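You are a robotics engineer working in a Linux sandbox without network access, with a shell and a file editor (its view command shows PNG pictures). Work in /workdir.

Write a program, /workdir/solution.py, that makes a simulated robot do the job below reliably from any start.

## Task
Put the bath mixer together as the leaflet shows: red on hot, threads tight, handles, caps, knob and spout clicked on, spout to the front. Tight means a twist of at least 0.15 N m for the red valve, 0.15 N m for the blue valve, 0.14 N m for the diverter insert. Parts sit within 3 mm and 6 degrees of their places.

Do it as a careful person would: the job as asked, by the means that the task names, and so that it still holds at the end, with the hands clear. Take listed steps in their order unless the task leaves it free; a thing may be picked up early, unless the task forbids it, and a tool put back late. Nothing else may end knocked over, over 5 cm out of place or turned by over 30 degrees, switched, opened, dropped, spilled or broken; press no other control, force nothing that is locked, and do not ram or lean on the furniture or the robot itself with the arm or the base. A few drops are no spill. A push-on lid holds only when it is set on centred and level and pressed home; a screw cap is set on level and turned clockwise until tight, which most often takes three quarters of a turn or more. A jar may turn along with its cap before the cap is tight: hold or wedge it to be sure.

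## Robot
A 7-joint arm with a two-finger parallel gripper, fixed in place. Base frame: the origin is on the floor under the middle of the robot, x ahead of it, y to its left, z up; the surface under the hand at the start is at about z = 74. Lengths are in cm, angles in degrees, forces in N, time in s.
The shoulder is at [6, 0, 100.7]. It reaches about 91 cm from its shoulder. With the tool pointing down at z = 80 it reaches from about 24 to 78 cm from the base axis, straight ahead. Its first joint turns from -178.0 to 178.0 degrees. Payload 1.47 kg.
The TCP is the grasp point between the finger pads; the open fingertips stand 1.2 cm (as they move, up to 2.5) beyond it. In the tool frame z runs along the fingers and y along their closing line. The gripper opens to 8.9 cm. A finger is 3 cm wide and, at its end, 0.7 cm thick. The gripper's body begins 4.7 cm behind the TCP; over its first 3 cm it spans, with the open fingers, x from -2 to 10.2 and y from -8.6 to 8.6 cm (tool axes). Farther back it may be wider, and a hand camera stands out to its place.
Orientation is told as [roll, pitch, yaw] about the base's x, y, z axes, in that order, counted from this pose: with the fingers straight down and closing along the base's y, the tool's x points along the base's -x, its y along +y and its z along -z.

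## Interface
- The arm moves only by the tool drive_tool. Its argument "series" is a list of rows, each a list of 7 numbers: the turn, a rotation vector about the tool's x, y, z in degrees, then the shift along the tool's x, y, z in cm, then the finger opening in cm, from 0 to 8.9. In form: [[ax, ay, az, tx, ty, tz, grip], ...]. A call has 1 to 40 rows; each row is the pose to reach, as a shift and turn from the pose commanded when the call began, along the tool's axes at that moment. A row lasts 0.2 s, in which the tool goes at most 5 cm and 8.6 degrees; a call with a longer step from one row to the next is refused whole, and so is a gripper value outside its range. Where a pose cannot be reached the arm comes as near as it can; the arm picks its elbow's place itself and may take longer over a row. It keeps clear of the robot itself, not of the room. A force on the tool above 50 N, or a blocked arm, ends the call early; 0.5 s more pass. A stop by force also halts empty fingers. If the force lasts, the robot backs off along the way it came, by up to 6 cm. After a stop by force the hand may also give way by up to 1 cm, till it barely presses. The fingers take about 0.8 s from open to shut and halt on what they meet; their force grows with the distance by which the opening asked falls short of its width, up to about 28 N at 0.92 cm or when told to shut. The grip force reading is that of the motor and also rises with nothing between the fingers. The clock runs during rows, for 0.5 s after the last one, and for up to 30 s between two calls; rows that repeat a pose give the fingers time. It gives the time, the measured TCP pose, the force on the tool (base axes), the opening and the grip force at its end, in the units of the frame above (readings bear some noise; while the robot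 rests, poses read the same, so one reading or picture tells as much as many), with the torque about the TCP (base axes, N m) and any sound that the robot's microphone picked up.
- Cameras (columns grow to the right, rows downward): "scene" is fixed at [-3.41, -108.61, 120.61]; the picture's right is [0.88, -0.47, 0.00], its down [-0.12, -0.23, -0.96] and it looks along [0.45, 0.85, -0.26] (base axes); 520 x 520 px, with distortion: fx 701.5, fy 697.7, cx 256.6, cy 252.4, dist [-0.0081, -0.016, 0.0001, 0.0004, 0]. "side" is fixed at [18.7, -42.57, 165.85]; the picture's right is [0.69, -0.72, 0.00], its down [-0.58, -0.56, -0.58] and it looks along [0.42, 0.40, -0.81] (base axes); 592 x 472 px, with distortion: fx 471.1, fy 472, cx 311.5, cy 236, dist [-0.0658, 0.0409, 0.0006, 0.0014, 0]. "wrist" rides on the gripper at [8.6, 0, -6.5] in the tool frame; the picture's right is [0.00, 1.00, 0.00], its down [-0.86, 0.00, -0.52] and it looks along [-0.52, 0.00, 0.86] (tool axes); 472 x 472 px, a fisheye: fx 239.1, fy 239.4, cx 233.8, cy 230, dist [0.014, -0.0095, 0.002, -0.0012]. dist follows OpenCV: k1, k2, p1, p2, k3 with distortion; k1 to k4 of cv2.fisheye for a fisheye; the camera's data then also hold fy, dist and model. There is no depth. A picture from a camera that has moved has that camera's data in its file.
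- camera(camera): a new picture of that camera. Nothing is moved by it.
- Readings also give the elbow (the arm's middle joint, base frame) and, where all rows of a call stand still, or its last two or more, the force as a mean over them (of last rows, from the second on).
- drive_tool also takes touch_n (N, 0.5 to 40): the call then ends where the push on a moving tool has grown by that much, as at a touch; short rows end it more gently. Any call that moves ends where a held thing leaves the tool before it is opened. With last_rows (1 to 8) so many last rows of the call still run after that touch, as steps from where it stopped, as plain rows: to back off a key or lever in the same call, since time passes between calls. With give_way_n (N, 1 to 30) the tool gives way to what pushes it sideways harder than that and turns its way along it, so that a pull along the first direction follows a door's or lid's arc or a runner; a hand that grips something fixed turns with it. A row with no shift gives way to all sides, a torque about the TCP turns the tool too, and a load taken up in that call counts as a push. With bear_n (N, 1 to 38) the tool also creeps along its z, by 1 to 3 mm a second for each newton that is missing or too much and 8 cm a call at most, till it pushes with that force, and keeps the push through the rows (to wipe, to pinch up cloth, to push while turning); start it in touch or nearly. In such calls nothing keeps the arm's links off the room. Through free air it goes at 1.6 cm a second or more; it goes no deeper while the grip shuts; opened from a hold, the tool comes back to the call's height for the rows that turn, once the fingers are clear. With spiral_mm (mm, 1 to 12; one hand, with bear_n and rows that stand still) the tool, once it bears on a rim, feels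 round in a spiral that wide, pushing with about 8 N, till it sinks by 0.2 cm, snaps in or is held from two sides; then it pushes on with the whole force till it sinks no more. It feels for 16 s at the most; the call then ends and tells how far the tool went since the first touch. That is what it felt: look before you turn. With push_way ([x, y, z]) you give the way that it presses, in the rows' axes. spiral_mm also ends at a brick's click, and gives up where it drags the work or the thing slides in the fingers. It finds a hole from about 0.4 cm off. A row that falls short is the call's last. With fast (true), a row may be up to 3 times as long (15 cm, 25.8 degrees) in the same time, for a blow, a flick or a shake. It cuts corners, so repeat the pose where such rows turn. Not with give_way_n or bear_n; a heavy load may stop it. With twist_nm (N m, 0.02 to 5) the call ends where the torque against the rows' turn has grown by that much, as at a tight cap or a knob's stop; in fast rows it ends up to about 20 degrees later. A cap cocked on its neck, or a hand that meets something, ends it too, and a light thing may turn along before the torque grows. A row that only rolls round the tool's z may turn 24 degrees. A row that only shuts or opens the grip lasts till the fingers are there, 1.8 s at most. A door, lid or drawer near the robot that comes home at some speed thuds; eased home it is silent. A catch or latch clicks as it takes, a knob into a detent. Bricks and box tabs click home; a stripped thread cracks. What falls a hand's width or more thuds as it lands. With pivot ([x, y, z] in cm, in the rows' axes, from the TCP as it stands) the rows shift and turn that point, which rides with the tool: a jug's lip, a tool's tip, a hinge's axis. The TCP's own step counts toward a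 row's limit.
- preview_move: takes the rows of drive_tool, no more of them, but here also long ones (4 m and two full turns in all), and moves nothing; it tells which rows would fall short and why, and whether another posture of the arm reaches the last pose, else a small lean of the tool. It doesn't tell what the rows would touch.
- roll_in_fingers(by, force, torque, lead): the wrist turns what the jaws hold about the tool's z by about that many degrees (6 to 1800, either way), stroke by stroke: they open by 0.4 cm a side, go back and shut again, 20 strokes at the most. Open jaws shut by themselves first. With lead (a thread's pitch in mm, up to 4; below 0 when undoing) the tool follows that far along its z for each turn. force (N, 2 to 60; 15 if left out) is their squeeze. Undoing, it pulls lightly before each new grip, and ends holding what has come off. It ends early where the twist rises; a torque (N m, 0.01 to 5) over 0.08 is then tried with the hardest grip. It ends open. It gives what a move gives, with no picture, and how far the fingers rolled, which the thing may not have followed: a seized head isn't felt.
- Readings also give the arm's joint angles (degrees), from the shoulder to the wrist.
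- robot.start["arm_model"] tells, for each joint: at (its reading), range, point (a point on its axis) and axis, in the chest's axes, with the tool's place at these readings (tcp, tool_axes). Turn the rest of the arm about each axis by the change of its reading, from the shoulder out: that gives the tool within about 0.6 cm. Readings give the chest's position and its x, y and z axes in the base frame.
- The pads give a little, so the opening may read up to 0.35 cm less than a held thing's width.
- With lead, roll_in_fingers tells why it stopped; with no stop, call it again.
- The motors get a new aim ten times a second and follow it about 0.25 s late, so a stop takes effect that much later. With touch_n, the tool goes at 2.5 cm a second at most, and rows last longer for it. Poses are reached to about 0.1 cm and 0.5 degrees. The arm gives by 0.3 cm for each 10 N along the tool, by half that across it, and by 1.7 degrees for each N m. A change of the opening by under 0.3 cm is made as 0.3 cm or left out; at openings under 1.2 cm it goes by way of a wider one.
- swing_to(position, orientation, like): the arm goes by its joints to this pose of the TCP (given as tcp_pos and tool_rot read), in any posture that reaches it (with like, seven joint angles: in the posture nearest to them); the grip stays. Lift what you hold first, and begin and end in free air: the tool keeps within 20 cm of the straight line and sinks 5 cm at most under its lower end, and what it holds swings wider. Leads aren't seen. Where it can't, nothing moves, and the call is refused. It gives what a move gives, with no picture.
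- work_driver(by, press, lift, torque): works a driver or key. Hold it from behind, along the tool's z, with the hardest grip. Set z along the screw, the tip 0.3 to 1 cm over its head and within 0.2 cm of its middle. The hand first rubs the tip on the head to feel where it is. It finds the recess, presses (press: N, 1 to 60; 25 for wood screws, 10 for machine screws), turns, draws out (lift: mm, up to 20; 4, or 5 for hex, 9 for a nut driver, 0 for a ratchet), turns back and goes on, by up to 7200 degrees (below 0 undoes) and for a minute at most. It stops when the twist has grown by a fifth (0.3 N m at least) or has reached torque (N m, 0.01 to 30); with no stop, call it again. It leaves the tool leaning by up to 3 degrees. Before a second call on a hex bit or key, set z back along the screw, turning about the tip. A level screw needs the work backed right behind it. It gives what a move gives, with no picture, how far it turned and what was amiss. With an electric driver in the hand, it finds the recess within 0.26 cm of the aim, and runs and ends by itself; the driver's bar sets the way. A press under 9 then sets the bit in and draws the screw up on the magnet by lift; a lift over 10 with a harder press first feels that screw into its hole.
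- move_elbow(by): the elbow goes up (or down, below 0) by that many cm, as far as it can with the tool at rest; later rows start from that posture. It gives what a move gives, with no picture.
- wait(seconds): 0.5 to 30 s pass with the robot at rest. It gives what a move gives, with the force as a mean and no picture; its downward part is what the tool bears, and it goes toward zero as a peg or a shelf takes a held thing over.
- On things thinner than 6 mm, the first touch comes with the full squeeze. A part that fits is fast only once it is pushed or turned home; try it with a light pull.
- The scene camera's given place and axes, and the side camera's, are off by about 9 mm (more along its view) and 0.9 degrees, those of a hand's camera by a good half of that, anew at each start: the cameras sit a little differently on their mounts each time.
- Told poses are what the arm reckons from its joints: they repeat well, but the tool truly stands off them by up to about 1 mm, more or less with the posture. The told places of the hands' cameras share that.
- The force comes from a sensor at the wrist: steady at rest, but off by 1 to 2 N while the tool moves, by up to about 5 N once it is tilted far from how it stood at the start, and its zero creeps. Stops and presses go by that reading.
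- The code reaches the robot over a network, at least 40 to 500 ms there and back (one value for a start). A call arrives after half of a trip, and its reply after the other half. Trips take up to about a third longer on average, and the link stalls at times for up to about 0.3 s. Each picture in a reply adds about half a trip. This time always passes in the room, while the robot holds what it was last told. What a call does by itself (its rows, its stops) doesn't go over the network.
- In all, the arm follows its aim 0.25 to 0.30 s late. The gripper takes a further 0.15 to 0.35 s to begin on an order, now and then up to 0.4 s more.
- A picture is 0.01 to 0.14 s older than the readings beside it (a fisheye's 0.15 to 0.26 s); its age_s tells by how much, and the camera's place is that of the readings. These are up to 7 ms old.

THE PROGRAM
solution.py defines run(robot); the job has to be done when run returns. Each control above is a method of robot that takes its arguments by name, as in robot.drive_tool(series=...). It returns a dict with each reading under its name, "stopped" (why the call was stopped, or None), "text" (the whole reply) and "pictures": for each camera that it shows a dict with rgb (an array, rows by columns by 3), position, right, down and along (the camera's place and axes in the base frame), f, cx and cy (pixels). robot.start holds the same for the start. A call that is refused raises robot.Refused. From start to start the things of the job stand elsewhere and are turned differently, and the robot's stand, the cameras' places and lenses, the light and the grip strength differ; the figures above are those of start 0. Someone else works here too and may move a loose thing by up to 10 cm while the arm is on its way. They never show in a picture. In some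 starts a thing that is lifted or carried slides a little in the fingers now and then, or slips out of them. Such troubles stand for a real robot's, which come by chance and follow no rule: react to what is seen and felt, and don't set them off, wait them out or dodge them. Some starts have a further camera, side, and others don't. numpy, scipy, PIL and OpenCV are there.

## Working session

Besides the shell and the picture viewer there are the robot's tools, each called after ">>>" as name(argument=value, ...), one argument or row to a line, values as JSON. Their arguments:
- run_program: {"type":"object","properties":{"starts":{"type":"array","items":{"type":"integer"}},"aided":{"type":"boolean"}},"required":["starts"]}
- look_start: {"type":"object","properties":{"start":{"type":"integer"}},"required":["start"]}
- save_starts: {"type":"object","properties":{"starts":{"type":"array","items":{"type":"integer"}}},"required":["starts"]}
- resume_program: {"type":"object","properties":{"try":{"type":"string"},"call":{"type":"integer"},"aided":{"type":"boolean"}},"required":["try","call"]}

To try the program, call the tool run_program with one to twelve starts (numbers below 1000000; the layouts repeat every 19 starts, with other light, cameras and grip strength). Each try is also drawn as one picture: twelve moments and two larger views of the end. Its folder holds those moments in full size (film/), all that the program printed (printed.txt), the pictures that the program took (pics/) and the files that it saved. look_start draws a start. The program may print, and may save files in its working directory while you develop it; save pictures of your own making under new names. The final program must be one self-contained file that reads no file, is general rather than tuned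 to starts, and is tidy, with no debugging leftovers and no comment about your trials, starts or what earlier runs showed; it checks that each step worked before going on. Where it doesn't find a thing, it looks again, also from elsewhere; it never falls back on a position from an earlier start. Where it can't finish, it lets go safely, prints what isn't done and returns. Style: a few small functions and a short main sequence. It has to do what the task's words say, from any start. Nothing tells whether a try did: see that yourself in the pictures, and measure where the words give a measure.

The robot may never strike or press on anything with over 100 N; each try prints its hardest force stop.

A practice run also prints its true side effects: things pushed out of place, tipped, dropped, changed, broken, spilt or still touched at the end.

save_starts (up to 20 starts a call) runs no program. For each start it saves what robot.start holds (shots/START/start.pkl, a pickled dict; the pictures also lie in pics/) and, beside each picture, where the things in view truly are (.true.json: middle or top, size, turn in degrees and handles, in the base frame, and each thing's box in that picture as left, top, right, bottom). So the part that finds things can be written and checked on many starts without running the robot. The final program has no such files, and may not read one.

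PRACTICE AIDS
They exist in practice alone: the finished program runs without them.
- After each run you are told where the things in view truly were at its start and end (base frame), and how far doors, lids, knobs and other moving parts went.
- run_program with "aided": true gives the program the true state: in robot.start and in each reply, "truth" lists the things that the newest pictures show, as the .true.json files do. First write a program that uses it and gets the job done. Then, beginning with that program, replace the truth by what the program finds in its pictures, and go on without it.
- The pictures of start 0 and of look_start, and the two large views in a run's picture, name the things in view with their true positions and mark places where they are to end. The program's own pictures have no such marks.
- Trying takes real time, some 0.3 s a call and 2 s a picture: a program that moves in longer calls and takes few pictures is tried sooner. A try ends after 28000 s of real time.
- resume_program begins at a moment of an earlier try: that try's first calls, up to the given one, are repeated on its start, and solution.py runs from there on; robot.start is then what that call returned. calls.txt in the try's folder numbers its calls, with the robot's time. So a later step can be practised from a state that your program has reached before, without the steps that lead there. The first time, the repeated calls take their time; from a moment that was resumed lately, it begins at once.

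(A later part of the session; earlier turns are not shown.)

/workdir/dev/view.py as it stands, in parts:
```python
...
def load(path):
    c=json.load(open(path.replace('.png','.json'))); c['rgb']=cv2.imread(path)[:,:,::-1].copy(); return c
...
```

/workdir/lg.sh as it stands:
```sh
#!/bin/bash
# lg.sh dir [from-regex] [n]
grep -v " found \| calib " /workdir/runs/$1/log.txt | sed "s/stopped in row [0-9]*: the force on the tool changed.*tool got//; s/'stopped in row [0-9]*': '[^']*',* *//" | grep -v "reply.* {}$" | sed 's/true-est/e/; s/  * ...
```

```bash
cd /workdir; ./lg.sh 034_start76 "===== insert" 80; echo; ./lg.sh 034_start77 "===== blue valve" 170
```

```text
127/397 ===== insert
127/397 plan 9.32 [ 67.12 -15.93 77.06] yaw -26 lean -15 roll 0 open 1.5 -> [ 38.71 -30.21 77.06] yaw -45 lean -15 roll 0
131/426 spot v26 0.56 moved [ 0.12 -0.04 0. ] e [ 0.11 0.07 -0.05] tilt 90 yaw 154.0
134/429 spot v27 0.41 moved [ 0.24 -0.09 0. ] e [-0.13 0.16 -0.05] tilt 90 yaw 154.0
136/430 gripped v28 o 0.61 e [ 0.09 -0.06 -0.05] tilt 90 yaw -118.0 
137/432 !!!! Setback('it slipped out of the fingers')
145/446 NEW PLACE diverter insert [64.5, -17.1, 75.2] tilt 90
169/471 guess insert 0.66 [ 64.4 -17.05 75.22] tilt 88 e [ 0.1 -0.05 -0.02] tilt 90 yaw -160.0
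183/502 option insert 0.64 [ 64.39 -17.07 75.2 ] tilt 89 e [ 0.11 -0.03 0. ] tilt 90 yaw -160.0
183/502 option insert 0.71 [ 64.39 -17.05 75.25] tilt 90 e [ 0.11 -0.05 -0.05] tilt 90 yaw -160.0
183/502 guess insert 0.39 [ 61.7 -22.48 77.25] tilt 25 e [ 2.8 5.38 -2.05] tilt 90 yaw -160.0
183/502 guess insert 0.31 [65.87 -1.16 83.8 ] tilt 0 e [ -1.37 -15.94 -8.6 ] tilt 90 yaw -160.0
183/502 ===== insert
183/502 !!!! Setback('the hand cannot get at it')
214/567 guess insert 0.64 [ 64.37 -17.08 75.19] tilt 87 e [ 0.13 -0.02 0.01] tilt 90 yaw -160.0
228/595 option insert 0.63 [ 64.38 -17.03 75.21] tilt 91 e [ 0.12 -0.07 -0.01] tilt 90 yaw -160.0
228/595 option insert 0.69 [ 64.39 -17.04 75.25] tilt 90 e [ 0.11 -0.06 -0.05] tilt 90 yaw -160.0
228/595 guess insert 0.36 [ 61.67 -22.45 77.22] tilt 30 e [ 2.83 5.35 -2.02] tilt 90 yaw -160.0
228/595 guess insert 0.3 [65.85 -1.21 83.8 ] tilt 0 e [ -1.35 -15.89 -8.6 ] tilt 90 yaw -160.0
228/595 ===== insert
228/595 !!!! Setback('the hand cannot get at it')
259/661 guess insert 0.65 [ 64.39 -17.07 75.18] tilt 88 e [ 0.11 -0.03 0.02] tilt 90 yaw -160.0
273/689 option insert 0.66 [ 64.4 -17.08 75.26] tilt 88 e [ 0.1 -0.02 -0.06] tilt 90 yaw -160.0
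273/689 option insert 0.71 [ 64.4 -17.06 75.25] tilt 90 e [ 0.1 -0.04 -0.05] tilt 90 yaw -160.0
273/689 guess insert 0.4 [ 61.69 -22.41 77.17] tilt 155 e [ 2.81 5.31 -1.97] tilt 90 yaw -160.0
273/689 guess insert 0.29 [65.84 -1.13 83.8 ] tilt 0 e [ -1.34 -15.97 -8.6 ] tilt 90 yaw -160.0
273/689 ===== insert
273/689 !!!! Setback('the hand cannot get at it')
304/754 guess insert 0.64 [ 64.37 -17.06 75.21] tilt 88 e [ 0.13 -0.04 -0.01] tilt 90 yaw -160.0
318/784 option insert 0.66 [ 64.41 -17.05 75.21] tilt 90 e [ 0.09 -0.05 -0.01] tilt 90 yaw -160.0
318/784 option insert 0.7 [ 64.4 -17.05 75.25] tilt 90 e [ 0.1 -0.05 -0.05] tilt 90 yaw -160.0
318/784 guess insert 0.31 [ 61.7 -22.48 77.31] tilt 26 e [ 2.8 5.38 -2.11] tilt 90 yaw -160.0
318/784 guess insert 0.27 [65.86 -1.19 83.8 ] tilt 0 e [ -1.36 -15.91 -8.6 ] tilt 90 yaw -160.0
318/784 ===== insert
318/784 !!!! Setback('the hand cannot get at it')
349/850 guess insert 0.65 [ 64.37 -17.08 75.14] tilt 87 e [ 0.13 -0.02 0.06] tilt 90 yaw -160.0
363/879 option insert 0.67 [ 64.4 -17.09 75.22] tilt 88 e [ 0.1 -0.01 -0.02] tilt 90 yaw -160.0
363/879 option insert 0.71 [ 64.41 -17.06 75.25] tilt 90 e [ 0.09 -0.04 -0.05] tilt 90 yaw -160.0
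363/879 guess insert 0.37 [ 61.69 -22.45 77.24] tilt 27 e [ 2.81 5.35 -2.04] tilt 90 yaw -160.0
363/879 guess insert 0.31 [65.83 -1.15 83.8 ] tilt 0 e [ -1.33 -15.95 -8.6 ] tilt 90 yaw -160.0
363/879 ===== insert
363/879 !!!! Setback('the hand cannot get at it')

89/248 ===== blue valve
89/248 plan 10.56 [77.05 -7.76 76.78] yaw -41 lean 0 roll 0 open 4.2 -> [ 60.39 -18.85 84.52] yaw 15 lean nan roll 0
92/253 spot v21 0.61 moved [ 0.18 -0.18 0. ] e [-0.05 0.07 0. ] tilt 90 yaw 168.0
95/257 spot v22 0.64 moved [-0.24 0.27 0. ] e [ 0.2 -0.19 0. ] tilt 90 yaw 168.0
97/259 gripped v23 o 2.73 e [-0.04 0.08 0. ] tilt 90 yaw 48.0 
104/269 above v24 o 2.73 e [-0.03 0.05 -0.16] tilt 0 yaw -165.0 
105/272 reply [60.5, -18.9, 86.58] [0.3, 0.4, -0.9] 2.73 stopped in row 7: the arm was blocked (hand on something outside); the {'the wrist leant on something, up to 54 N': '', 'hardest press of base,
106/274 reply [60.34, -18.85, 86.58] [0.2, 0.5, -1.1] 2.73 stopped in row 5: the arm was blocked (hand on something outside); the {'the wrist leant on something, up to 53 N': '', 'hardest press of bas
107/276 reply [60.34, -18.9, 86.62] [0.1, 0.6, -1.0] 2.73 stopped in row 6: the arm was blocked (hand on something outside); the {'the wrist leant on something, up to 53 N': '', 'hardest press of base
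108/276 touched v25 o 2.73 e [ 0.03 -0.01 -0.08] tilt 1 yaw -165.0 from goal [-0.04 -0.09 2.08]
109/279 reply [60.32, -18.97, 86.81] [0.4, 0.3, -1.0] 2.73 stopped in row 3: the arm was blocked (hand on something outside); the {'the wrist leant on something, up to 72 N': '', 'hardest press of bas
110/280 reply [60.3, -18.98, 85.69] [0.3, 0.3, -1.0] 2.73 {'the wrist leant on something, up to 36 N': '', 'hardest press of base, trunk or arm so far': '71 N'}
111/281 reply [60.31, -19.0, 85.71] [0.3, 0.5, -0.8] 2.73 stopped in row 2: the arm was blocked (hand on something outside); the {'the wrist leant on something, up to 55 N': '', 'hardest press of base
112/281 spiralled v26 o 2.73 e [-0.03 -0.01 -0.08] tilt 2 yaw -165.0 from goal [-0.03 -0.21 1.19]
112/281 !!!! Setback('it would not go on')
113/283 reply [60.37, -19.07, 88.65] [0.2, 0.6, -1.1] 2.73 {'the wrist leant on something, up to 22 N': '', 'hardest press of base, trunk or arm so far': '71 N'}
114/285 reply [60.38, -19.02, 95.61] [0.3, 0.4, -0.9] 2.73 {'hardest press of base, trunk or arm so far': '71 N'}
115/286 reply [76.25, -27.75, 88.38] [0.1, 0.4, -0.8] 2.73 {'hardest press of base, trunk or arm so far': '71 N'}
116/288 reply [80.59, -26.46, 87.43] [0.1, 0.2, -0.7] 2.73 {'hardest press of base, trunk or arm so far': '71 N'}
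117/290 reply [75.23, -7.73, 90.79] [0.1, 0.1, -0.3] 2.73 {'hardest press of base, trunk or arm so far': '71 N'}
118/292 reply [77.21, -7.96, 80.74] [0.1, -0.1, -0.6] 2.73 {'hardest press of base, trunk or arm so far': '71 N'}
119/295 reply [77.3, -7.99, 76.76] [-0.3, 0.1, -0.2] 2.73 {'hardest press of base, trunk or arm so far': '71 N'}
120/296 reply [77.33, -7.99, 76.76] [-0.4, 0.2, 0.3] 2.73 {'hardest press of base, trunk or arm so far': '71 N'}
121/297 reply [77.33, -7.99, 76.76] [-0.1, 0.0, -0.2] 3.71 {'hardest press of base, trunk or arm so far': '71 N'}
122/298 reply [77.26, -8.04, 81.27] [-0.2, 0.0, 0.0] 3.71 {'hardest press of base, trunk or arm so far': '71 N'}
123/300 reply [77.31, -8.05, 84.27] [-0.1, 0.0, -0.1] 3.71 {'hardest press of base, trunk or arm so far': '71 N'}
124/301 reply [77.3, -8.04, 84.29] [-0.2, 0.0, -0.3] 8.89 {'hardest press of base, trunk or arm so far': '71 N'}
125/303 reply [68.23, -14.25, 99.12] [-0.2, -0.2, -0.2] 8.89 {'hardest press of base, trunk or arm so far': '71 N'}
126/305 reply [51.04, -15.86, 104.25] [-0.2, -0.1, -0.2] 8.89 {'hardest press of base, trunk or arm so far': '71 N'}
127/309 reply [33.99, -14.07, 97.06] [0.0, 0.1, -0.1] 8.89 {'hardest press of base, trunk or arm so far': '71 N'}
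128/310 reply [34.01, -14.07, 97.07] [-0.1, 0.1, -0.2] 8.89 {'hardest press of base, trunk or arm so far': '71 N'}
130/312 reply [43.98, -34.1, 96.95] [-0.1, 0.1, 0.0] 8.89 {'hardest press of base, trunk or arm so far': '71 N'}
131/313 reply [43.99, -34.02, 96.97] [0.0, 0.2, -0.1] 8.89 {'hardest press of base, trunk or arm so far': '71 N'}
133/315 reply [67.04, -33.03, 96.98] [0.0, 0.6, -0.3] 8.89 {'hardest press of base, trunk or arm so far': '71 N'}
134/316 reply [67.01, -33.0, 97.0] [-0.3, 0.1, -0.1] 8.89 {'hardest press of base, trunk or arm so far': '71 N'}
136/318 reply [71.96, -10.93, 97.04] [-0.1, -0.4, -0.4] 8.89 {'hardest press of base, trunk or arm so far': '71 N'}
137/319 reply [71.97, -10.98, 97.01] [0.0, 0.0, -0.4] 8.89 {'hardest press of base, trunk or arm so far': '71 N'}
139/322 reply [49.99, 0.02, 97.02] [0.0, -0.1, -0.2] 8.89 {'hardest press of base, trunk or arm so far': '71 N'}
140/322 reply [49.97, -0.0, 97.02] [-0.1, 0.1, -0.4] 8.89 {'hardest press of base, trunk or arm so far': '71 N'}
142/324 reply [71.98, 11.09, 97.0] [-0.1, 0.0, -0.1] 8.89 {'hardest press of base, trunk or arm so far': '71 N'}
143/325 reply [71.97, 11.01, 97.01] [-0.1, 0.1, -0.2] 8.89 {'hardest press of base, trunk or arm so far': '71 N'}
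145/327 reply [66.0, 32.98, 96.95] [0.1, 0.0, -0.1] 8.89 {'hardest press of base, trunk or arm so far': '71 N'}
146/328 reply [65.99, 33.01, 96.99] [-0.1, 0.1, -0.3] 8.89 {'hardest press of base, trunk or arm so far': '71 N'}
148/330 reply [43.99, 33.96, 96.97] [0.0, -0.1, -0.4] 8.89 {'hardest press of base, trunk or arm so far': '71 N'}
149/331 reply [43.98, 33.97, 97.0] [0.1, -0.2, -0.3] 8.89 {'hardest press of base, trunk or arm so far': '71 N'}
151/333 reply [33.99, 14.02, 97.03] [-0.3, 0.2, -0.3] 8.89 {'hardest press of base, trunk or arm so far': '71 N'}
152/334 reply [34.0, 14.01, 96.98] [-0.2, 0.0, -0.2] 8.89 {'hardest press of base, trunk or arm so far': '71 N'}
153/334 guess blue valve 0.59 [77.29 -7.93 75.13] tilt 90 e [ 0.11 -0.07 0.07] tilt 90 yaw -133.0
154/347 reply [34.0, 14.01, 96.97] [0.0, 0.0, -0.3] 8.89 {'hardest press of base, trunk or arm so far': '71 N'}
155/349 reply [51.96, 12.36, 103.7] [-0.2, 0.3, 0.0] 8.89 {'hardest press of base, trunk or arm so far': '71 N'}
156/351 reply [69.27, 4.81, 98.23] [-0.2, -0.1, 0.0] 8.89 {'hardest press of base, trunk or arm so far': '71 N'}
157/353 reply [77.11, -7.67, 83.22] [0.1, 0.2, -0.1] 8.89 {'hardest press of base, trunk or arm so far': '71 N'}
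158/354 reply [77.13, -7.62, 83.27] [-0.1, 0.0, -0.1] 8.89 {'hardest press of base, trunk or arm so far': '71 N'}
160/357 reply [75.78, -8.99, 83.06] [-0.3, 0.2, -0.1] 8.89 {'hardest press of base, trunk or arm so far': '71 N'}
161/358 reply [75.77, -8.98, 83.04] [-0.1, 0.0, -0.3] 8.89 {'hardest press of base, trunk or arm so far': '71 N'}
163/361 reply [76.05, -6.55, 83.09] [-0.3, 0.1, -0.1] 8.89 {'hardest press of base, trunk or arm so far': '71 N'}
164/362 reply [76.03, -6.58, 83.07] [0.0, 0.0, 0.0] 8.89 {'hardest press of base, trunk or arm so far': '71 N'}
166/365 reply [77.16, -8.16, 83.25] [-0.2, 0.1, -0.2] 8.89 {'hardest press of base, trunk or arm so far': '71 N'}
167/366 reply [77.13, -8.13, 83.26] [-0.3, 0.0, 0.0] 8.89 {'hardest press of base, trunk or arm so far': '71 N'}
168/366 option blue valve 0.74 [77.27 -7.96 75.18] tilt 90 e [ 0.13 -0.04 0.02] tilt 90 yaw -133.0
168/366 option blue valve 0.8 [77.27 -7.96 75.2 ] tilt 90 e [ 0.13 -0.04 0. ] tilt 90 yaw -133.0
168/366 guess blue valve 0.11 [ 65.13 -24.27 76.79] tilt 72 e [12.27 16.27 -1.59] tilt 90 yaw -133.0
168/366 guess blue valve 0.08 [ 61.83 -18.07 84.3 ] tilt 0 e [15.57 10.07 -9.1 ] tilt 90 yaw -133.0
168/366 ===== blue valve
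168/366 plan 10.87 [77.14 -7.84 76.78] yaw -41 lean 0 roll 0 open 4.2 -> [ 60.39 -18.85 84.52] yaw 15 lean nan roll 0
169/372 reply [77.14, -8.13, 83.26] [-0.2, 0.1, -0.2] 4.23 {'hardest press of base, trunk or arm so far': '71 N'}
170/374 reply [77.14, -7.88, 81.83] [-0.1, 0.1, -0.1] 4.23 {'hardest press of base, trunk or arm so far': '71 N'}
171/374 spot v40 0.62 moved [ 0.03 -0.06 0. ] e [0.09 0.01 0. ] tilt 90 yaw -133.0
172/376 reply [77.14, -7.88, 80.17] [-0.1, -0.2, -0.2] 4.23 {'hardest press of base, trunk or arm so far': '71 N'}
173/378 reply [77.26, -7.83, 76.86] [-0.1, 0.0, 0.1] 4.23 {'hardest press of base, trunk or arm so far': '71 N'}
174/378 spot v41 0.66 moved [-0.11 0.14 0. ] e [ 0.21 -0.1 0. ] tilt 90 yaw -133.0
175/380 reply [77.27, -7.83, 76.89] [-0.2, 0.1, 0.0] 2.73 {'hardest press of base, trunk or arm so far': '71 N'}
176/380 gripped v42 o 2.73 e [ 0.01 -0.07 0. ] tilt 90 yaw -126.0 
177/381 reply [77.2, -7.85, 80.8] [-0.3, 0.1, -0.6] 2.73 {'hardest press of base, trunk or arm so far': '71 N'}
178/383 reply [75.27, -7.6, 84.84] [-0.3, 0.0, -0.6] 2.73 {'hardest press of base, trunk or arm so far': '71 N'}
179/385 reply [80.18, -24.12, 84.88] [0.0, -0.1, -0.8] 2.73 {'hardest press of base, trunk or arm so far': '71 N'}
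180/386 reply [75.69, -25.7, 88.98] [0.0, 0.6, -0.4] 2.73 {'hardest press of base, trunk or arm so far': '71 N'}
181/388 reply [60.23, -18.87, 97.07] [0.4, 0.3, -0.9] 2.73 {'hardest press of base, trunk or arm so far': '71 N'}
182/390 reply [60.33, -18.85, 86.94] [0.2, 0.4, -0.7] 2.73 {'hardest press of base, trunk or arm so far': '71 N'}
183/390 above v43 o 2.73 e [0.03 0.02 0.02] tilt 1 yaw -165.0 
184/392 reply [60.41, -19.16, 85.64] [0.2, 0.6, -0.7] 2.73 stopped in row 6: the arm was blocked (hand on something outside); the {'the wrist leant on something, up to 55 N': '', 'hardest press of bas
185/393 reply [60.47, -19.24, 85.67] [0.4, 0.2, -0.7] 2.73 stopped in row 3: the arm was blocked (hand on something outside); the {'the wrist leant on something, up to 58 N': '', 'hardest press of bas
186/393 touched v44 o 2.73 e [-0. 0.01 0.06] tilt 1 yaw -165.0 from goal [ 0.23 -0.42 1.14]
187/394 reply [60.5, -19.28, 85.72] [0.3, 0.4, -0.7] 2.73 stopped in row 3: the arm was blocked (hand on something outside); the {'the wrist leant on something, up to 54 N': '', 'hardest press of base
188/395 reply [60.51, -19.28, 85.81] [0.3, 0.5, -0.6] 2.73 stopped in row 3: the arm was blocked (hand on something outside); the {'the wrist leant on something, up to 56 N': '', 'hardest press of bas
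189/395 spiralled v45 o 2.73 e [ 0.06 -0.05 0.01] tilt 2 yaw -165.0 from goal [ 0.3 -0.5 1.3]
189/395 !!!! Setback('it would not go on')
190/396 reply [60.53, -19.34, 88.68] [0.2, 0.3, -0.8] 2.73 {'the wrist leant on something, up to 16 N': '', 'hardest press of base, trunk or arm so far': '71 N'}
191/398 reply [60.52, -19.3, 95.68] [0.3, 0.3, -0.8] 2.73 {'hardest press of base, trunk or arm so far': '71 N'}
192/400 reply [76.3, -27.86, 88.35] [0.0, 0.4, -0.4] 2.73 {'hardest press of base, trunk or arm so far': '71 N'}
193/402 reply [80.64, -26.26, 87.39] [-0.1, 0.3, -0.6] 2.73 {'hardest press of base, trunk or arm so far': '71 N'}
194/405 reply [75.31, -7.74, 90.89] [-0.1, 0.0, -0.6] 2.73 {'hardest press of base, trunk or arm so far': '71 N'}
195/407 reply [77.33, -7.71, 80.96] [0.0, -0.1, -0.4] 2.73 {'hardest press of base, trunk or arm so far': '71 N'}
196/410 reply [77.26, -7.79, 76.91] [-0.5, 0.1, 0.4] 2.73 {'hardest press of base, trunk or arm so far': '71 N'}
197/411 reply [77.28, -7.8, 76.91] [-0.5, -0.1, 0.5] 2.73 {'hardest press of base, trunk or arm so far': '71 N'}
198/412 reply [77.28, -7.79, 76.9] [-0.1, 0.0, 0.1] 3.71 {'hardest press of base, trunk or arm so far': '71 N'}
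199/414 reply [77.25, -7.8, 81.4] [-0.1, -0.1, 0.0] 3.71 {'hardest press of base, trunk or arm so far': '71 N'}
200/415 reply [77.3, -7.81, 84.37] [0.1, -0.1, -0.1] 3.71 {'hardest press of base, trunk or arm so far': '71 N'}
201/416 reply [77.27, -7.8, 84.39] [-0.1, -0.1, -0.1] 8.89 {'hardest press of base, trunk or arm so far': '71 N'}
202/419 reply [68.08, -13.94, 99.01] [0.0, 0.0, -0.1] 8.89 {'hardest press of base, trunk or arm so far': '71 N'}
203/420 reply [50.88, -15.74, 104.1] [-0.6, 0.0, 0.1] 8.89 {'hardest press of base, trunk or arm so far': '71 N'}
204/425 reply [34.04, -14.11, 97.07] [0.1, -0.1, 0.2] 8.89 {'hardest press of base, trunk or arm so far': '71 N'}
205/426 reply [34.04, -14.1, 97.06] [0.1, -0.1, 0.0] 8.89 {'hardest press of base, trunk or arm so far': '71 N'}
207/429 reply [44.06, -33.96, 96.99] [0.0, 0.0, 0.0] 8.89 {'hardest press of base, trunk or arm so far': '71 N'}
208/430 reply [44.06, -33.96, 96.99] [0.1, -0.1, 0.1] 8.89 {'hardest press of base, trunk or arm so far': '71 N'}
210/432 reply [66.95, -33.1, 96.98] [0.1, 0.0, 0.1] 8.89 {'hardest press of base, trunk or arm so far': '71 N'}
211/434 reply [66.95, -33.1, 96.97] [0.0, 0.1, 0.1] 8.89 {'hardest press of base, trunk or arm so far': '71 N'}
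213/436 reply [71.93, -11.0, 96.95] [0.1, -0.1, 0.1] 8.89 {'hardest press of base, trunk or arm so far': '71 N'}
214/437 reply [71.93, -11.05, 96.97] [0.1, -0.1, 0.0] 8.89 {'hardest press of base, trunk or arm so far': '71 N'}
216/440 reply [49.99, 0.05, 97.01] [-0.1, -0.2, -0.1] 8.89 {'hardest press of base, trunk or arm so far': '71 N'}
217/441 reply [49.99, 0.04, 97.02] [0.0, -0.3, -0.1] 8.89 {'hardest press of base, trunk or arm so far': '71 N'}
219/443 reply [71.91, 10.91, 97.03] [0.1, -0.1, -0.1] 8.89 {'hardest press of base, trunk or arm so far': '71 N'}
220/444 reply [71.92, 10.92, 97.0] [0.1, 0.0, -0.1] 8.89 {'hardest press of base, trunk or arm so far': '71 N'}
222/447 reply [66.08, 32.95, 97.09] [0.0, -0.3, -0.2] 8.89 {'hardest press of base, trunk or arm so far': '71 N'}
223/448 reply [66.07, 32.95, 97.06] [0.1, 0.0, -0.2] 8.89 {'hardest press of base, trunk or arm so far': '71 N'}
225/450 reply [44.01, 33.95, 97.04] [0.2, -0.1, 0.0] 8.89 {'hardest press of base, trunk or arm so far': '71 N'}
226/451 reply [44.0, 33.95, 97.05] [0.1, -0.3, 0.0] 8.89 {'hardest press of base, trunk or arm so far': '71 N'}
228/453 reply [34.05, 13.94, 97.0] [0.3, -0.1, -0.1] 8.89 {'hardest press of base, trunk or arm so far': '71 N'}
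229/454 reply [34.04, 13.94, 96.98] [0.2, -0.3, 0.1] 8.89 {'hardest press of base, trunk or arm so far': '71 N'}
230/454 guess blue valve 0.57 [77.34 -7.83 75.13] tilt 88 e [ 0.06 -0.07 0.07] tilt 90 yaw -133.0
231/467 reply [34.04, 13.94, 96.98] [0.3, -0.4, 0.0] 8.89 {'hardest press of base, trunk or arm so far': '71 N'}
232/469 reply [51.97, 12.22, 103.78] [-0.1, -0.4, -0.1] 8.89 {'hardest press of base, trunk or arm so far': '71 N'}
233/471 reply [69.39, 4.72, 98.26] [-0.2, -0.4, 0.0] 8.89 {'hardest press of base, trunk or arm so far': '71 N'}
234/473 reply [77.22, -7.49, 83.21] [0.0, -0.5, 0.2] 8.89 {'hardest press of base, trunk or arm so far': '71 N'}
235/474 reply [77.22, -7.5, 83.22] [0.0, -0.3, 0.2] 8.89 {'hardest press of base, trunk or arm so far': '71 N'}
237/477 reply [75.72, -8.77, 83.14] [-0.2, -0.5, 0.3] 8.89 {'hardest press of base, trunk or arm so far': '71 N'}
238/478 reply [75.79, -8.8, 83.04] [0.0, -0.4, 0.0] 8.89 {'hardest press of base, trunk or arm so far': '71 N'}
240/481 reply [76.05, -6.37, 83.06] [-0.1, -0.3, 0.5] 8.89 {'hardest press of base, trunk or arm so far': '71 N'}
241/482 reply [76.03, -6.38, 83.08] [0.0, -0.4, 0.2] 8.89 {'hardest press of base, trunk or arm so far': '71 N'}
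243/484 reply [77.14, -7.96, 83.23] [-0.2, -0.3, 0.3] 8.89 {'hardest press of base, trunk or arm so far': '71 N'}
244/485 reply [77.14, -7.95, 83.27] [0.1, -0.6, 0.0] 8.89 {'hardest press of base, trunk or arm so far': '71 N'}
245/485 option blue valve 0.73 [77.34 -7.83 75.19] tilt 90 e [ 0.06 -0.07 0.01] tilt 90 yaw -133.0
245/485 option blue valve 0.78 [77.33 -7.83 75.2 ] tilt 90 e [ 0.07 -0.07 0. ] tilt 90 yaw -133.0
245/485 guess blue valve 0.1 [ 64.05 -24.62 77.34] tilt 47 e [13.35 16.72 -2.14] tilt 90 yaw -133.0
245/485 guess blue valve 0.07 [ 61.82 -18.15 84.3 ] tilt 0 e [15.58 10.25 -9.1 ] tilt 90 yaw -133.0
245/485 ===== blue valve
245/485 plan 11.13 [77.2 -7.71 76.78] yaw -42 lean 0 roll 0 open 4.2 -> [ 60.39 -18.85 84.52] yaw 15 lean nan roll 0
246/492 reply [77.14, -7.95, 83.27] [0.0, -0.6, 0.1] 4.23 {'hardest press of base, trunk or arm so far': '71 N'}
247/495 reply [77.23, -7.69, 81.74] [-0.3, -0.6, -0.3] 4.23 {'hardest press of base, trunk or arm so far': '71 N'}
248/495 spot v59 0.63 moved [ 0.07 -0.07 0. ] e [-0. -0.01 0. ] tilt 90 yaw -133.0
249/496 reply [77.23, -7.85, 80.27] [-0.1, -0.2, 0.2] 4.23 {'hardest press of base, trunk or arm so far': '71 N'}
250/498 reply [77.24, -7.74, 76.84] [-0.1, -0.4, 0.3] 4.23 {'hardest press of base, trunk or arm so far': '71 N'}
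251/498 spot v60 0.65 moved [-0.12 0.11 0. ] e [ 0.12 -0.12 0. ] tilt 90 yaw -133.0
252/500 reply [77.23, -7.74, 76.84] [-0.3, -0.3, 0.3] 2.73 {'hardest press of base, trunk or arm so far': '71 N'}
253/500 gripped v61 o 2.73 e [-0. -0. 0.] tilt 90 yaw -130.0 
254/501 reply [77.29, -7.72, 80.79] [0.0, -0.5, -0.5] 2.73 {'hardest press of base, trunk or arm so far': '71 N'}
255/503 reply [75.33, -7.46, 84.8] [0.1, -0.3, -0.6] 2.73 {'hardest press of base, trunk or arm so far': '71 N'}
256/505 reply [80.25, -24.02, 84.83] [0.0, -0.1, -0.6] 2.73 {'hardest press of base, trunk or arm so far': '71 N'}
257/507 reply [75.69, -25.65, 88.79] [0.3, 0.1, -0.7] 2.73 {'hardest press of base, trunk or arm so far': '71 N'}
258/508 reply [60.37, -18.85, 96.94] [0.5, -0.3, -0.7] 2.73 {'hardest press of base, trunk or arm so far': '71 N'}
259/510 reply [60.37, -18.88, 86.85] [0.3, -0.3, -0.8] 2.73 {'hardest press of base, trunk or arm so far': '71 N'}
260/510 above v62 o 2.73 e [-0.05 -0.05 0.02] tilt 0 yaw -164.0 
261/513 reply [60.41, -19.54, 86.82] [0.4, 0.1, -0.7] 2.73 stopped in row 7: the arm was blocked (hand on something outside); the {'the wrist leant on something, up to 53 N': '', 'hardest press of bas
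262/515 reply [60.35, -19.17, 86.7] [0.3, 0.1, -0.9] 2.73 stopped in row 6: the arm was blocked (hand on something outside); the {'the wrist leant on something, up to 53 N': '', 'hardest press of base
263/517 reply [60.38, -19.03, 85.39] [0.5, 0.1, -0.7] 2.73 stopped in row 5: the arm was blocked; the commanded pose is now the m {'the wrist leant on something, up to 13 N': '', 'hardest press of bas
264/518 reply [60.41, -19.04, 85.43] [0.4, 0.1, -0.7] 2.73 stopped in row 3: the arm was blocked (hand on something outside); the {'the wrist leant on something, up to 55 N': '', 'hardest press of bas
265/518 touched v63 o 2.73 e [0.01 0.02 0.03] tilt 1 yaw -165.0 from goal [ 0.1 -0.24 0.97]
266/519 reply [60.45, -19.08, 85.49] [0.5, 0.0, -0.8] 2.73 stopped in row 3: the arm was blocked (hand on something outside); the {'the wrist leant on something, up to 56 N': '', 'hardest press of bas
267/520 reply [60.49, -19.09, 85.56] [0.5, 0.1, -0.8] 2.73 stopped in row 3: the arm was blocked (hand on something outside); the {'the wrist leant on something, up to 56 N': '', 'hardest press of bas
268/520 spiralled v64 o 2.73 e [ 0.03 -0.04 -0. ] tilt 2 yaw -165.0 from goal [ 0.2 -0.31 1.11]
268/520 !!!! Setback('it would not go on')
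269/521 reply [60.52, -19.14, 88.43] [0.5, -0.1, -0.9] 2.73 {'the wrist leant on something, up to 16 N': '', 'hardest press of base, trunk or arm so far': '71 N'}
270/524 reply [60.54, -19.1, 98.42] [0.4, -0.1, -0.7] 2.73 {'hardest press of base, trunk or arm so far': '71 N'}
271/525 reply [75.25, -26.78, 89.55] [0.2, -0.2, -0.3] 2.73 {'hardest press of base, trunk or arm so far': '71 N'}
272/527 reply [79.5, -24.95, 84.98] [0.5, -0.1, -0.7] 2.73 {'hardest press of base, trunk or arm so far': '71 N'}
273/529 reply [75.19, -7.45, 84.8] [-0.4, -0.1, -0.3] 2.73 {'hardest press of base, trunk or arm so far': '71 N'}
274/530 reply [77.33, -7.83, 80.84] [0.1, -0.4, -0.8] 2.73 {'hardest press of base, trunk or arm so far': '71 N'}
275/533 reply [77.32, -7.73, 76.84] [-0.1, -0.5, 0.5] 2.73 {'hardest press of base, trunk or arm so far': '71 N'}
276/534 reply [77.32, -7.73, 76.84] [-0.4, -0.4, 0.6] 2.73 {'hardest press of base, trunk or arm so far': '71 N'}
277/535 reply [77.32, -7.73, 76.83] [0.2, -0.5, 0.0] 3.71 {'hardest press of base, trunk or arm so far': '71 N'}
```

View /workdir/runs/034_start76/film.png

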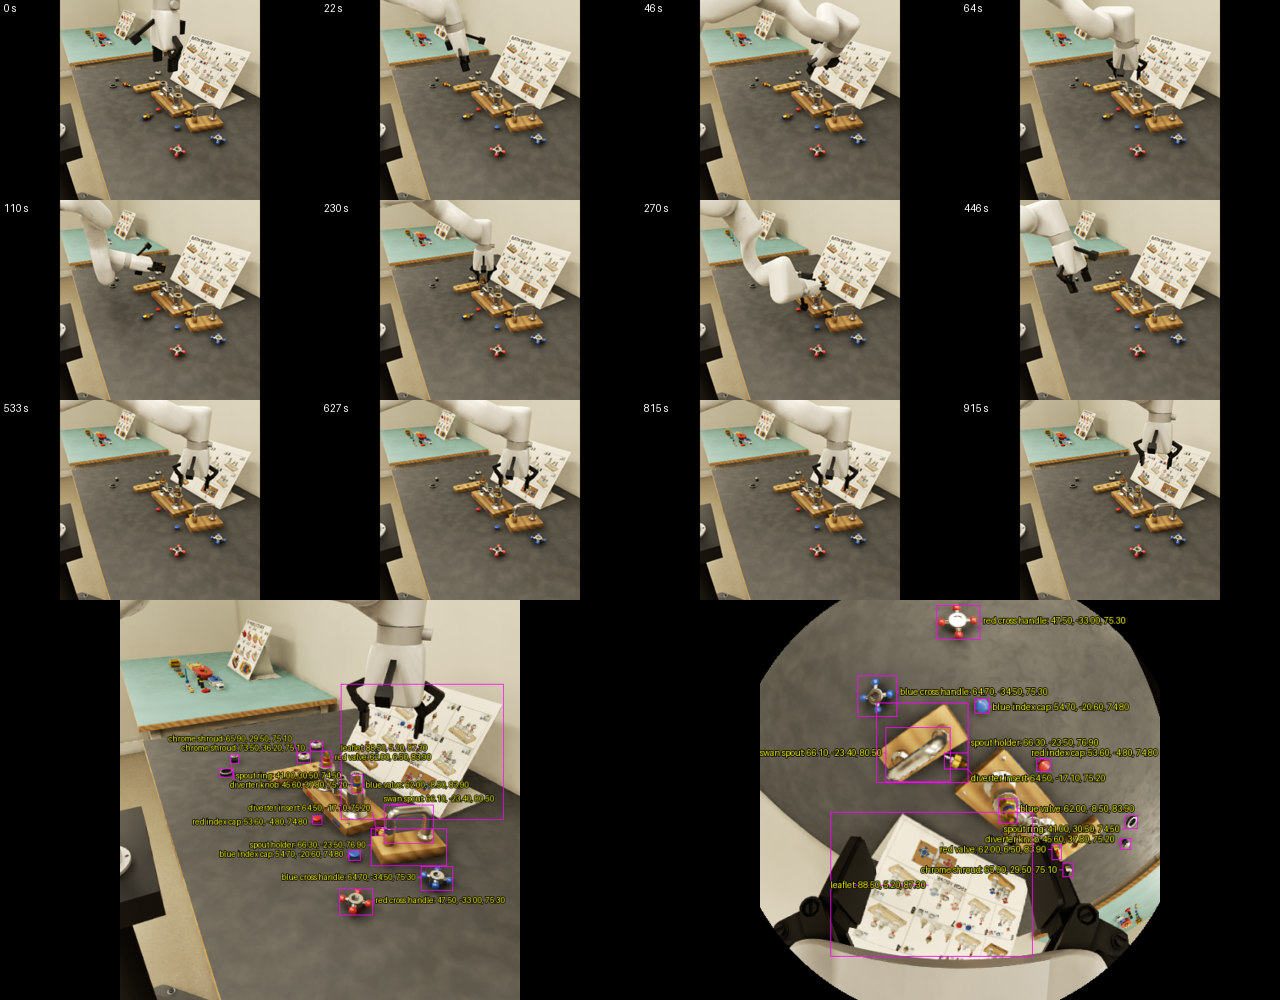

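```bash
cd /workdir; sed -i 's/^grep -v " found \\| calib " /grep -v " found \\| calib \\|reply.* {.hardest press[^,]*,[^,]*}$" /' lg.sh; cat lg.sh; awk '$1==105||$1==184||$1==110||$1==263' runs/034_start77/trace.txt; ls dev dev/W; sed -n 1,60p dev/mock.py; python3 - <<'E'
import pickle,glob
f=sorted(glob.glob('/workdir/shots/*/start.pkl'))[0]
s=pickle.load(open(f,'rb')); m=s['arm_model']
for k,v in m.items(): print(k,v)
E
```

```text
#!/bin/bash
# lg.sh dir [from-regex] [n]
grep -v " found \| calib \|reply.* {.hardest press[^,]*,[^,]*}$" /workdir/runs/$1/log.txt | sed "s/stopped in row [0-9]*: the force on the tool changed.*tool got//; s/'stopped in row [0-9]*': '[^']*',* *//" | grep -v "reply.* {}$" | sed 's/true-est/e/; s/  */ /g' | cut -c1-200 | awk -v p="${2:-.}" 'f||$0~p{f=1;print}' | head -${3:-400}
105 271.5 [60.5, -18.9, 86.58] [94.4, 89.6, -70.8] [0.3, 0.4, -0.9] 2.73 [-45.8, 58.2, 6.0, 113.9, -58.2, -81.5, 3.7] stopped in row 7: the arm was blocked (hand on something out
110 280.5 [60.3, -18.98, 85.69] [117.8, 88.3, -47.3] [0.3, 0.3, -1.0] 2.73 [-45.9, 60.5, 6.0, 112.4, -58.5, -82.5, 2.0] 
184 391.5 [60.41, -19.16, 85.64] [132.0, 88.9, -33.4] [0.2, 0.6, -0.7] 2.73 [-46.7, 60.6, 6.8, 112.4, -58.6, -81.9, 2.3] stopped in row 6: the arm was blocked (hand on something out
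263 516.6 [60.38, -19.03, 85.39] [98.8, 89.0, -66.5] [0.5, 0.1, -0.7] 2.73 [-47.3, 60.5, 7.4, 112.8, -59.0, -81.0, 1.6] stopped in row 5: the arm was blocked; the commanded pose is
dev:
W
arm.py
base.py
cal0.py
cov.py
e1.py
e10.py
e11.py
e12.py
e2.py
e3.py
e4.py
e5.py
e6.py
e7.py
e8.py
e9.py
errs.py
ex.py
fmt.sh
kin.py
lay.py
look1.py
look2.py
look3.py
m2.py
meas.py
mkW.py
mkres.py
mock.py
odd.py
ov.py
reg.py
slides.py
t1.py
t10.py
t11.py
t12.py
t13.py
t14.py
t15.py
t2.py
t3.py
t4.py
t5.py
t6.py
t7.py
t8.py
t9.py
truth.py
view.py
x1.py

dev/W:
W0.pkl
W1.pkl
W10.pkl
W11.pkl
W12.pkl
W13.pkl
W14.pkl
W15.pkl
W16.pkl
W17.pkl
W18.pkl
W2.pkl
W3.pkl
W4.pkl
W5.pkl
W6.pkl
W7.pkl
W8.pkl
W9.pkl
from ov import *
import ov
f = lambda p: 'y%.0f l%.0f r%.0f' % (wrap(bearing(p[:3, 1]) + 90), np.degrees(np.arcsin(p[2, 0]*.99999)), np.degrees(np.arcsin(p[2, 1]*.99999)))
class R:
    start=pickle.load(open('/workdir/shots/3/start.pkl','rb'))
    class Refused(Exception): pass
    def wait(**k): pass
class MockArm(Arm):
    width=0
    def note(s,r):
        if r: Arm.note(s,r)
    def swing(s,goal,joints): s.pose,s.joints=goal,joints
    def go(s,goal,step=3,**k):
        for a in np.linspace(0,1,6)[1:]:
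            j=s.solve(frame(s.pose[:3,3]*(1-a)+a*goal[:3,3],goal[:3,:3]),s.joints)
            if j is None: print('      unreachable go',goal[:3,3]); break
            s.joints=j
        s.pose=goal; return True
    def jaws(s,o): s.opening=o or s.width; s.held=0
    def drive(s,*a,**k): pass
    def bear_down(s,*f): pass
    def feel(s,goal,**k):
        down=sys._getframe(1).f_code.co_name in('set_on','press'); s.go(shifted(goal,.9*Z*down)); s.snaps=1; return not down
    def view(s): return s.pose
class MockScene(Scene):
    def spot(s,name,slack=0): pass
    def inspect(s,name,pose):
        s.known[name]=pose; th=THINGS[name]; m=placed(pose,th.shape.middle); n=len(s.look_at(m,ROUND_PART,21 if name=='spout' else 17)); del s.known[name]
        if n<3: print('      only',n,'views',name)
        t=tilt_of(pose)
        if name!='spout' and not settled(name,pose) and m[2]<77 and getattr(s,'laid',0):
            t2=0 if t<40 else min([x for x in th.tilts if 0<x<120]or[0],key=lambda x:abs(x-t)); pose=resting(th.shape,np.array([m[0],m[1],74]),spun(bearing(pose[:3,2]))@spun(t2,Y))
        return 1,pose
class MockJob(Job):
    def __init__(s,known):
        Job.__init__(s,R); s.arm=MockArm(R); s.scene=MockScene(s.arm); s.scene.known=known; s.out=[]; s.home()
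    def home(s): s.arm.held=0; s.arm.pose=frame((50,0,100))@pointing(0); s.arm.joints=s.arm.posture(s.arm.pose)
    def pick(s,name,way,slack=0):
        s.scene.laid=1; s.arm.width=way.hold.width; s.out.append(name[:9]+'[%.1f w%.1f %s>%s t%.0f>%.0f]'%(way.cost,way.hold.width,f(way.pose@way.grip),f(way.goal@way.grip),tilt_of(way.pose),tilt_of(way.goal))); return Job.pick(s,name,way)
    def seen_in_hand(s,name,c,hold): return c
    def screw(s,name): s.arm.jaws(4.2); s.move(s.scene.seat(name,8)@pointing(0))
def one(job,name,quiet=False,tag=''):
    t=time.time(); job.out=[]; msg=''; job.scene.laid=0
    try: job.fit_part(name)
    except Setback as e: msg='FAIL '+str(e); job.scene.known[name]=job.scene.seat(name); job.home()
    if msg or len(job.out)>1 or not quiet or time.time()-t>15: print('  ',tag,name,'%.0fs'%(time.time()-t),*job.out,msg,flush=True)
def play(known,quiet=True):
    job=MockJob(known); t=time.time()
    n=len(job.scene.look_at(placed(known['mixer'],6*Z),ROUND_MIXER,25)),len(job.scene.tour())
    if n!=(7,9): print('   views',n)
    for name in STEPS[1:]:
        try: job.make_room(name)
        except Setback as e: print('   room FAIL',name,e)
    if job.out or time.time()-t>25: print('   room %.0fs'%(time.time()-t),*job.out)
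    for name in STEPS:
        if name in job.scene.known: one(job,name,quiet)
if __name__=='__main__':
    for s in map(int,sys.argv[2:]): print(s); play(pickle.load(open('W/W%d.pkl'%s,'rb')),quiet=sys.argv[1]=='q')
at [70.74, -22.92, -37.65, 120.43, -14.05, 78.45, -141.66]
range [[-175.0, 175.0], [-116.0, 118.0], [-175.0, 175.0], [-3.0, 181.0], [-175.0, 175.0], [-95.0, 178.0], [-175.0, 175.0]]
point [[6.0, 0.0, 0.0], [6.0, 0.0, 0.0], [2.24, -10.77, 26.99], [6.53, -8.21, 28.61], [35.24, 12.0, 29.1], [35.24, 12.0, 29.1], [41.21, 16.69, 19.39]]
axis [[0.0, 0.0, 1.0], [-0.944, 0.3299, 0.0], [-0.1285, -0.3676, 0.9211], [-0.5618, 0.7924, 0.2379], [0.7697, 0.606, -0.2007], [-0.6186, 0.7857, 0.0], [-0.0004, -0.0004, -1.0]]
slides [False, False, False, False, False, False, False]
tcp [41.2, 16.69, 4.41]
tool_axes [[-1.0, 0.0022, 0.0004], [0.0022, 1.0, -0.0004], [-0.0004, -0.0004, -1.0]]
```

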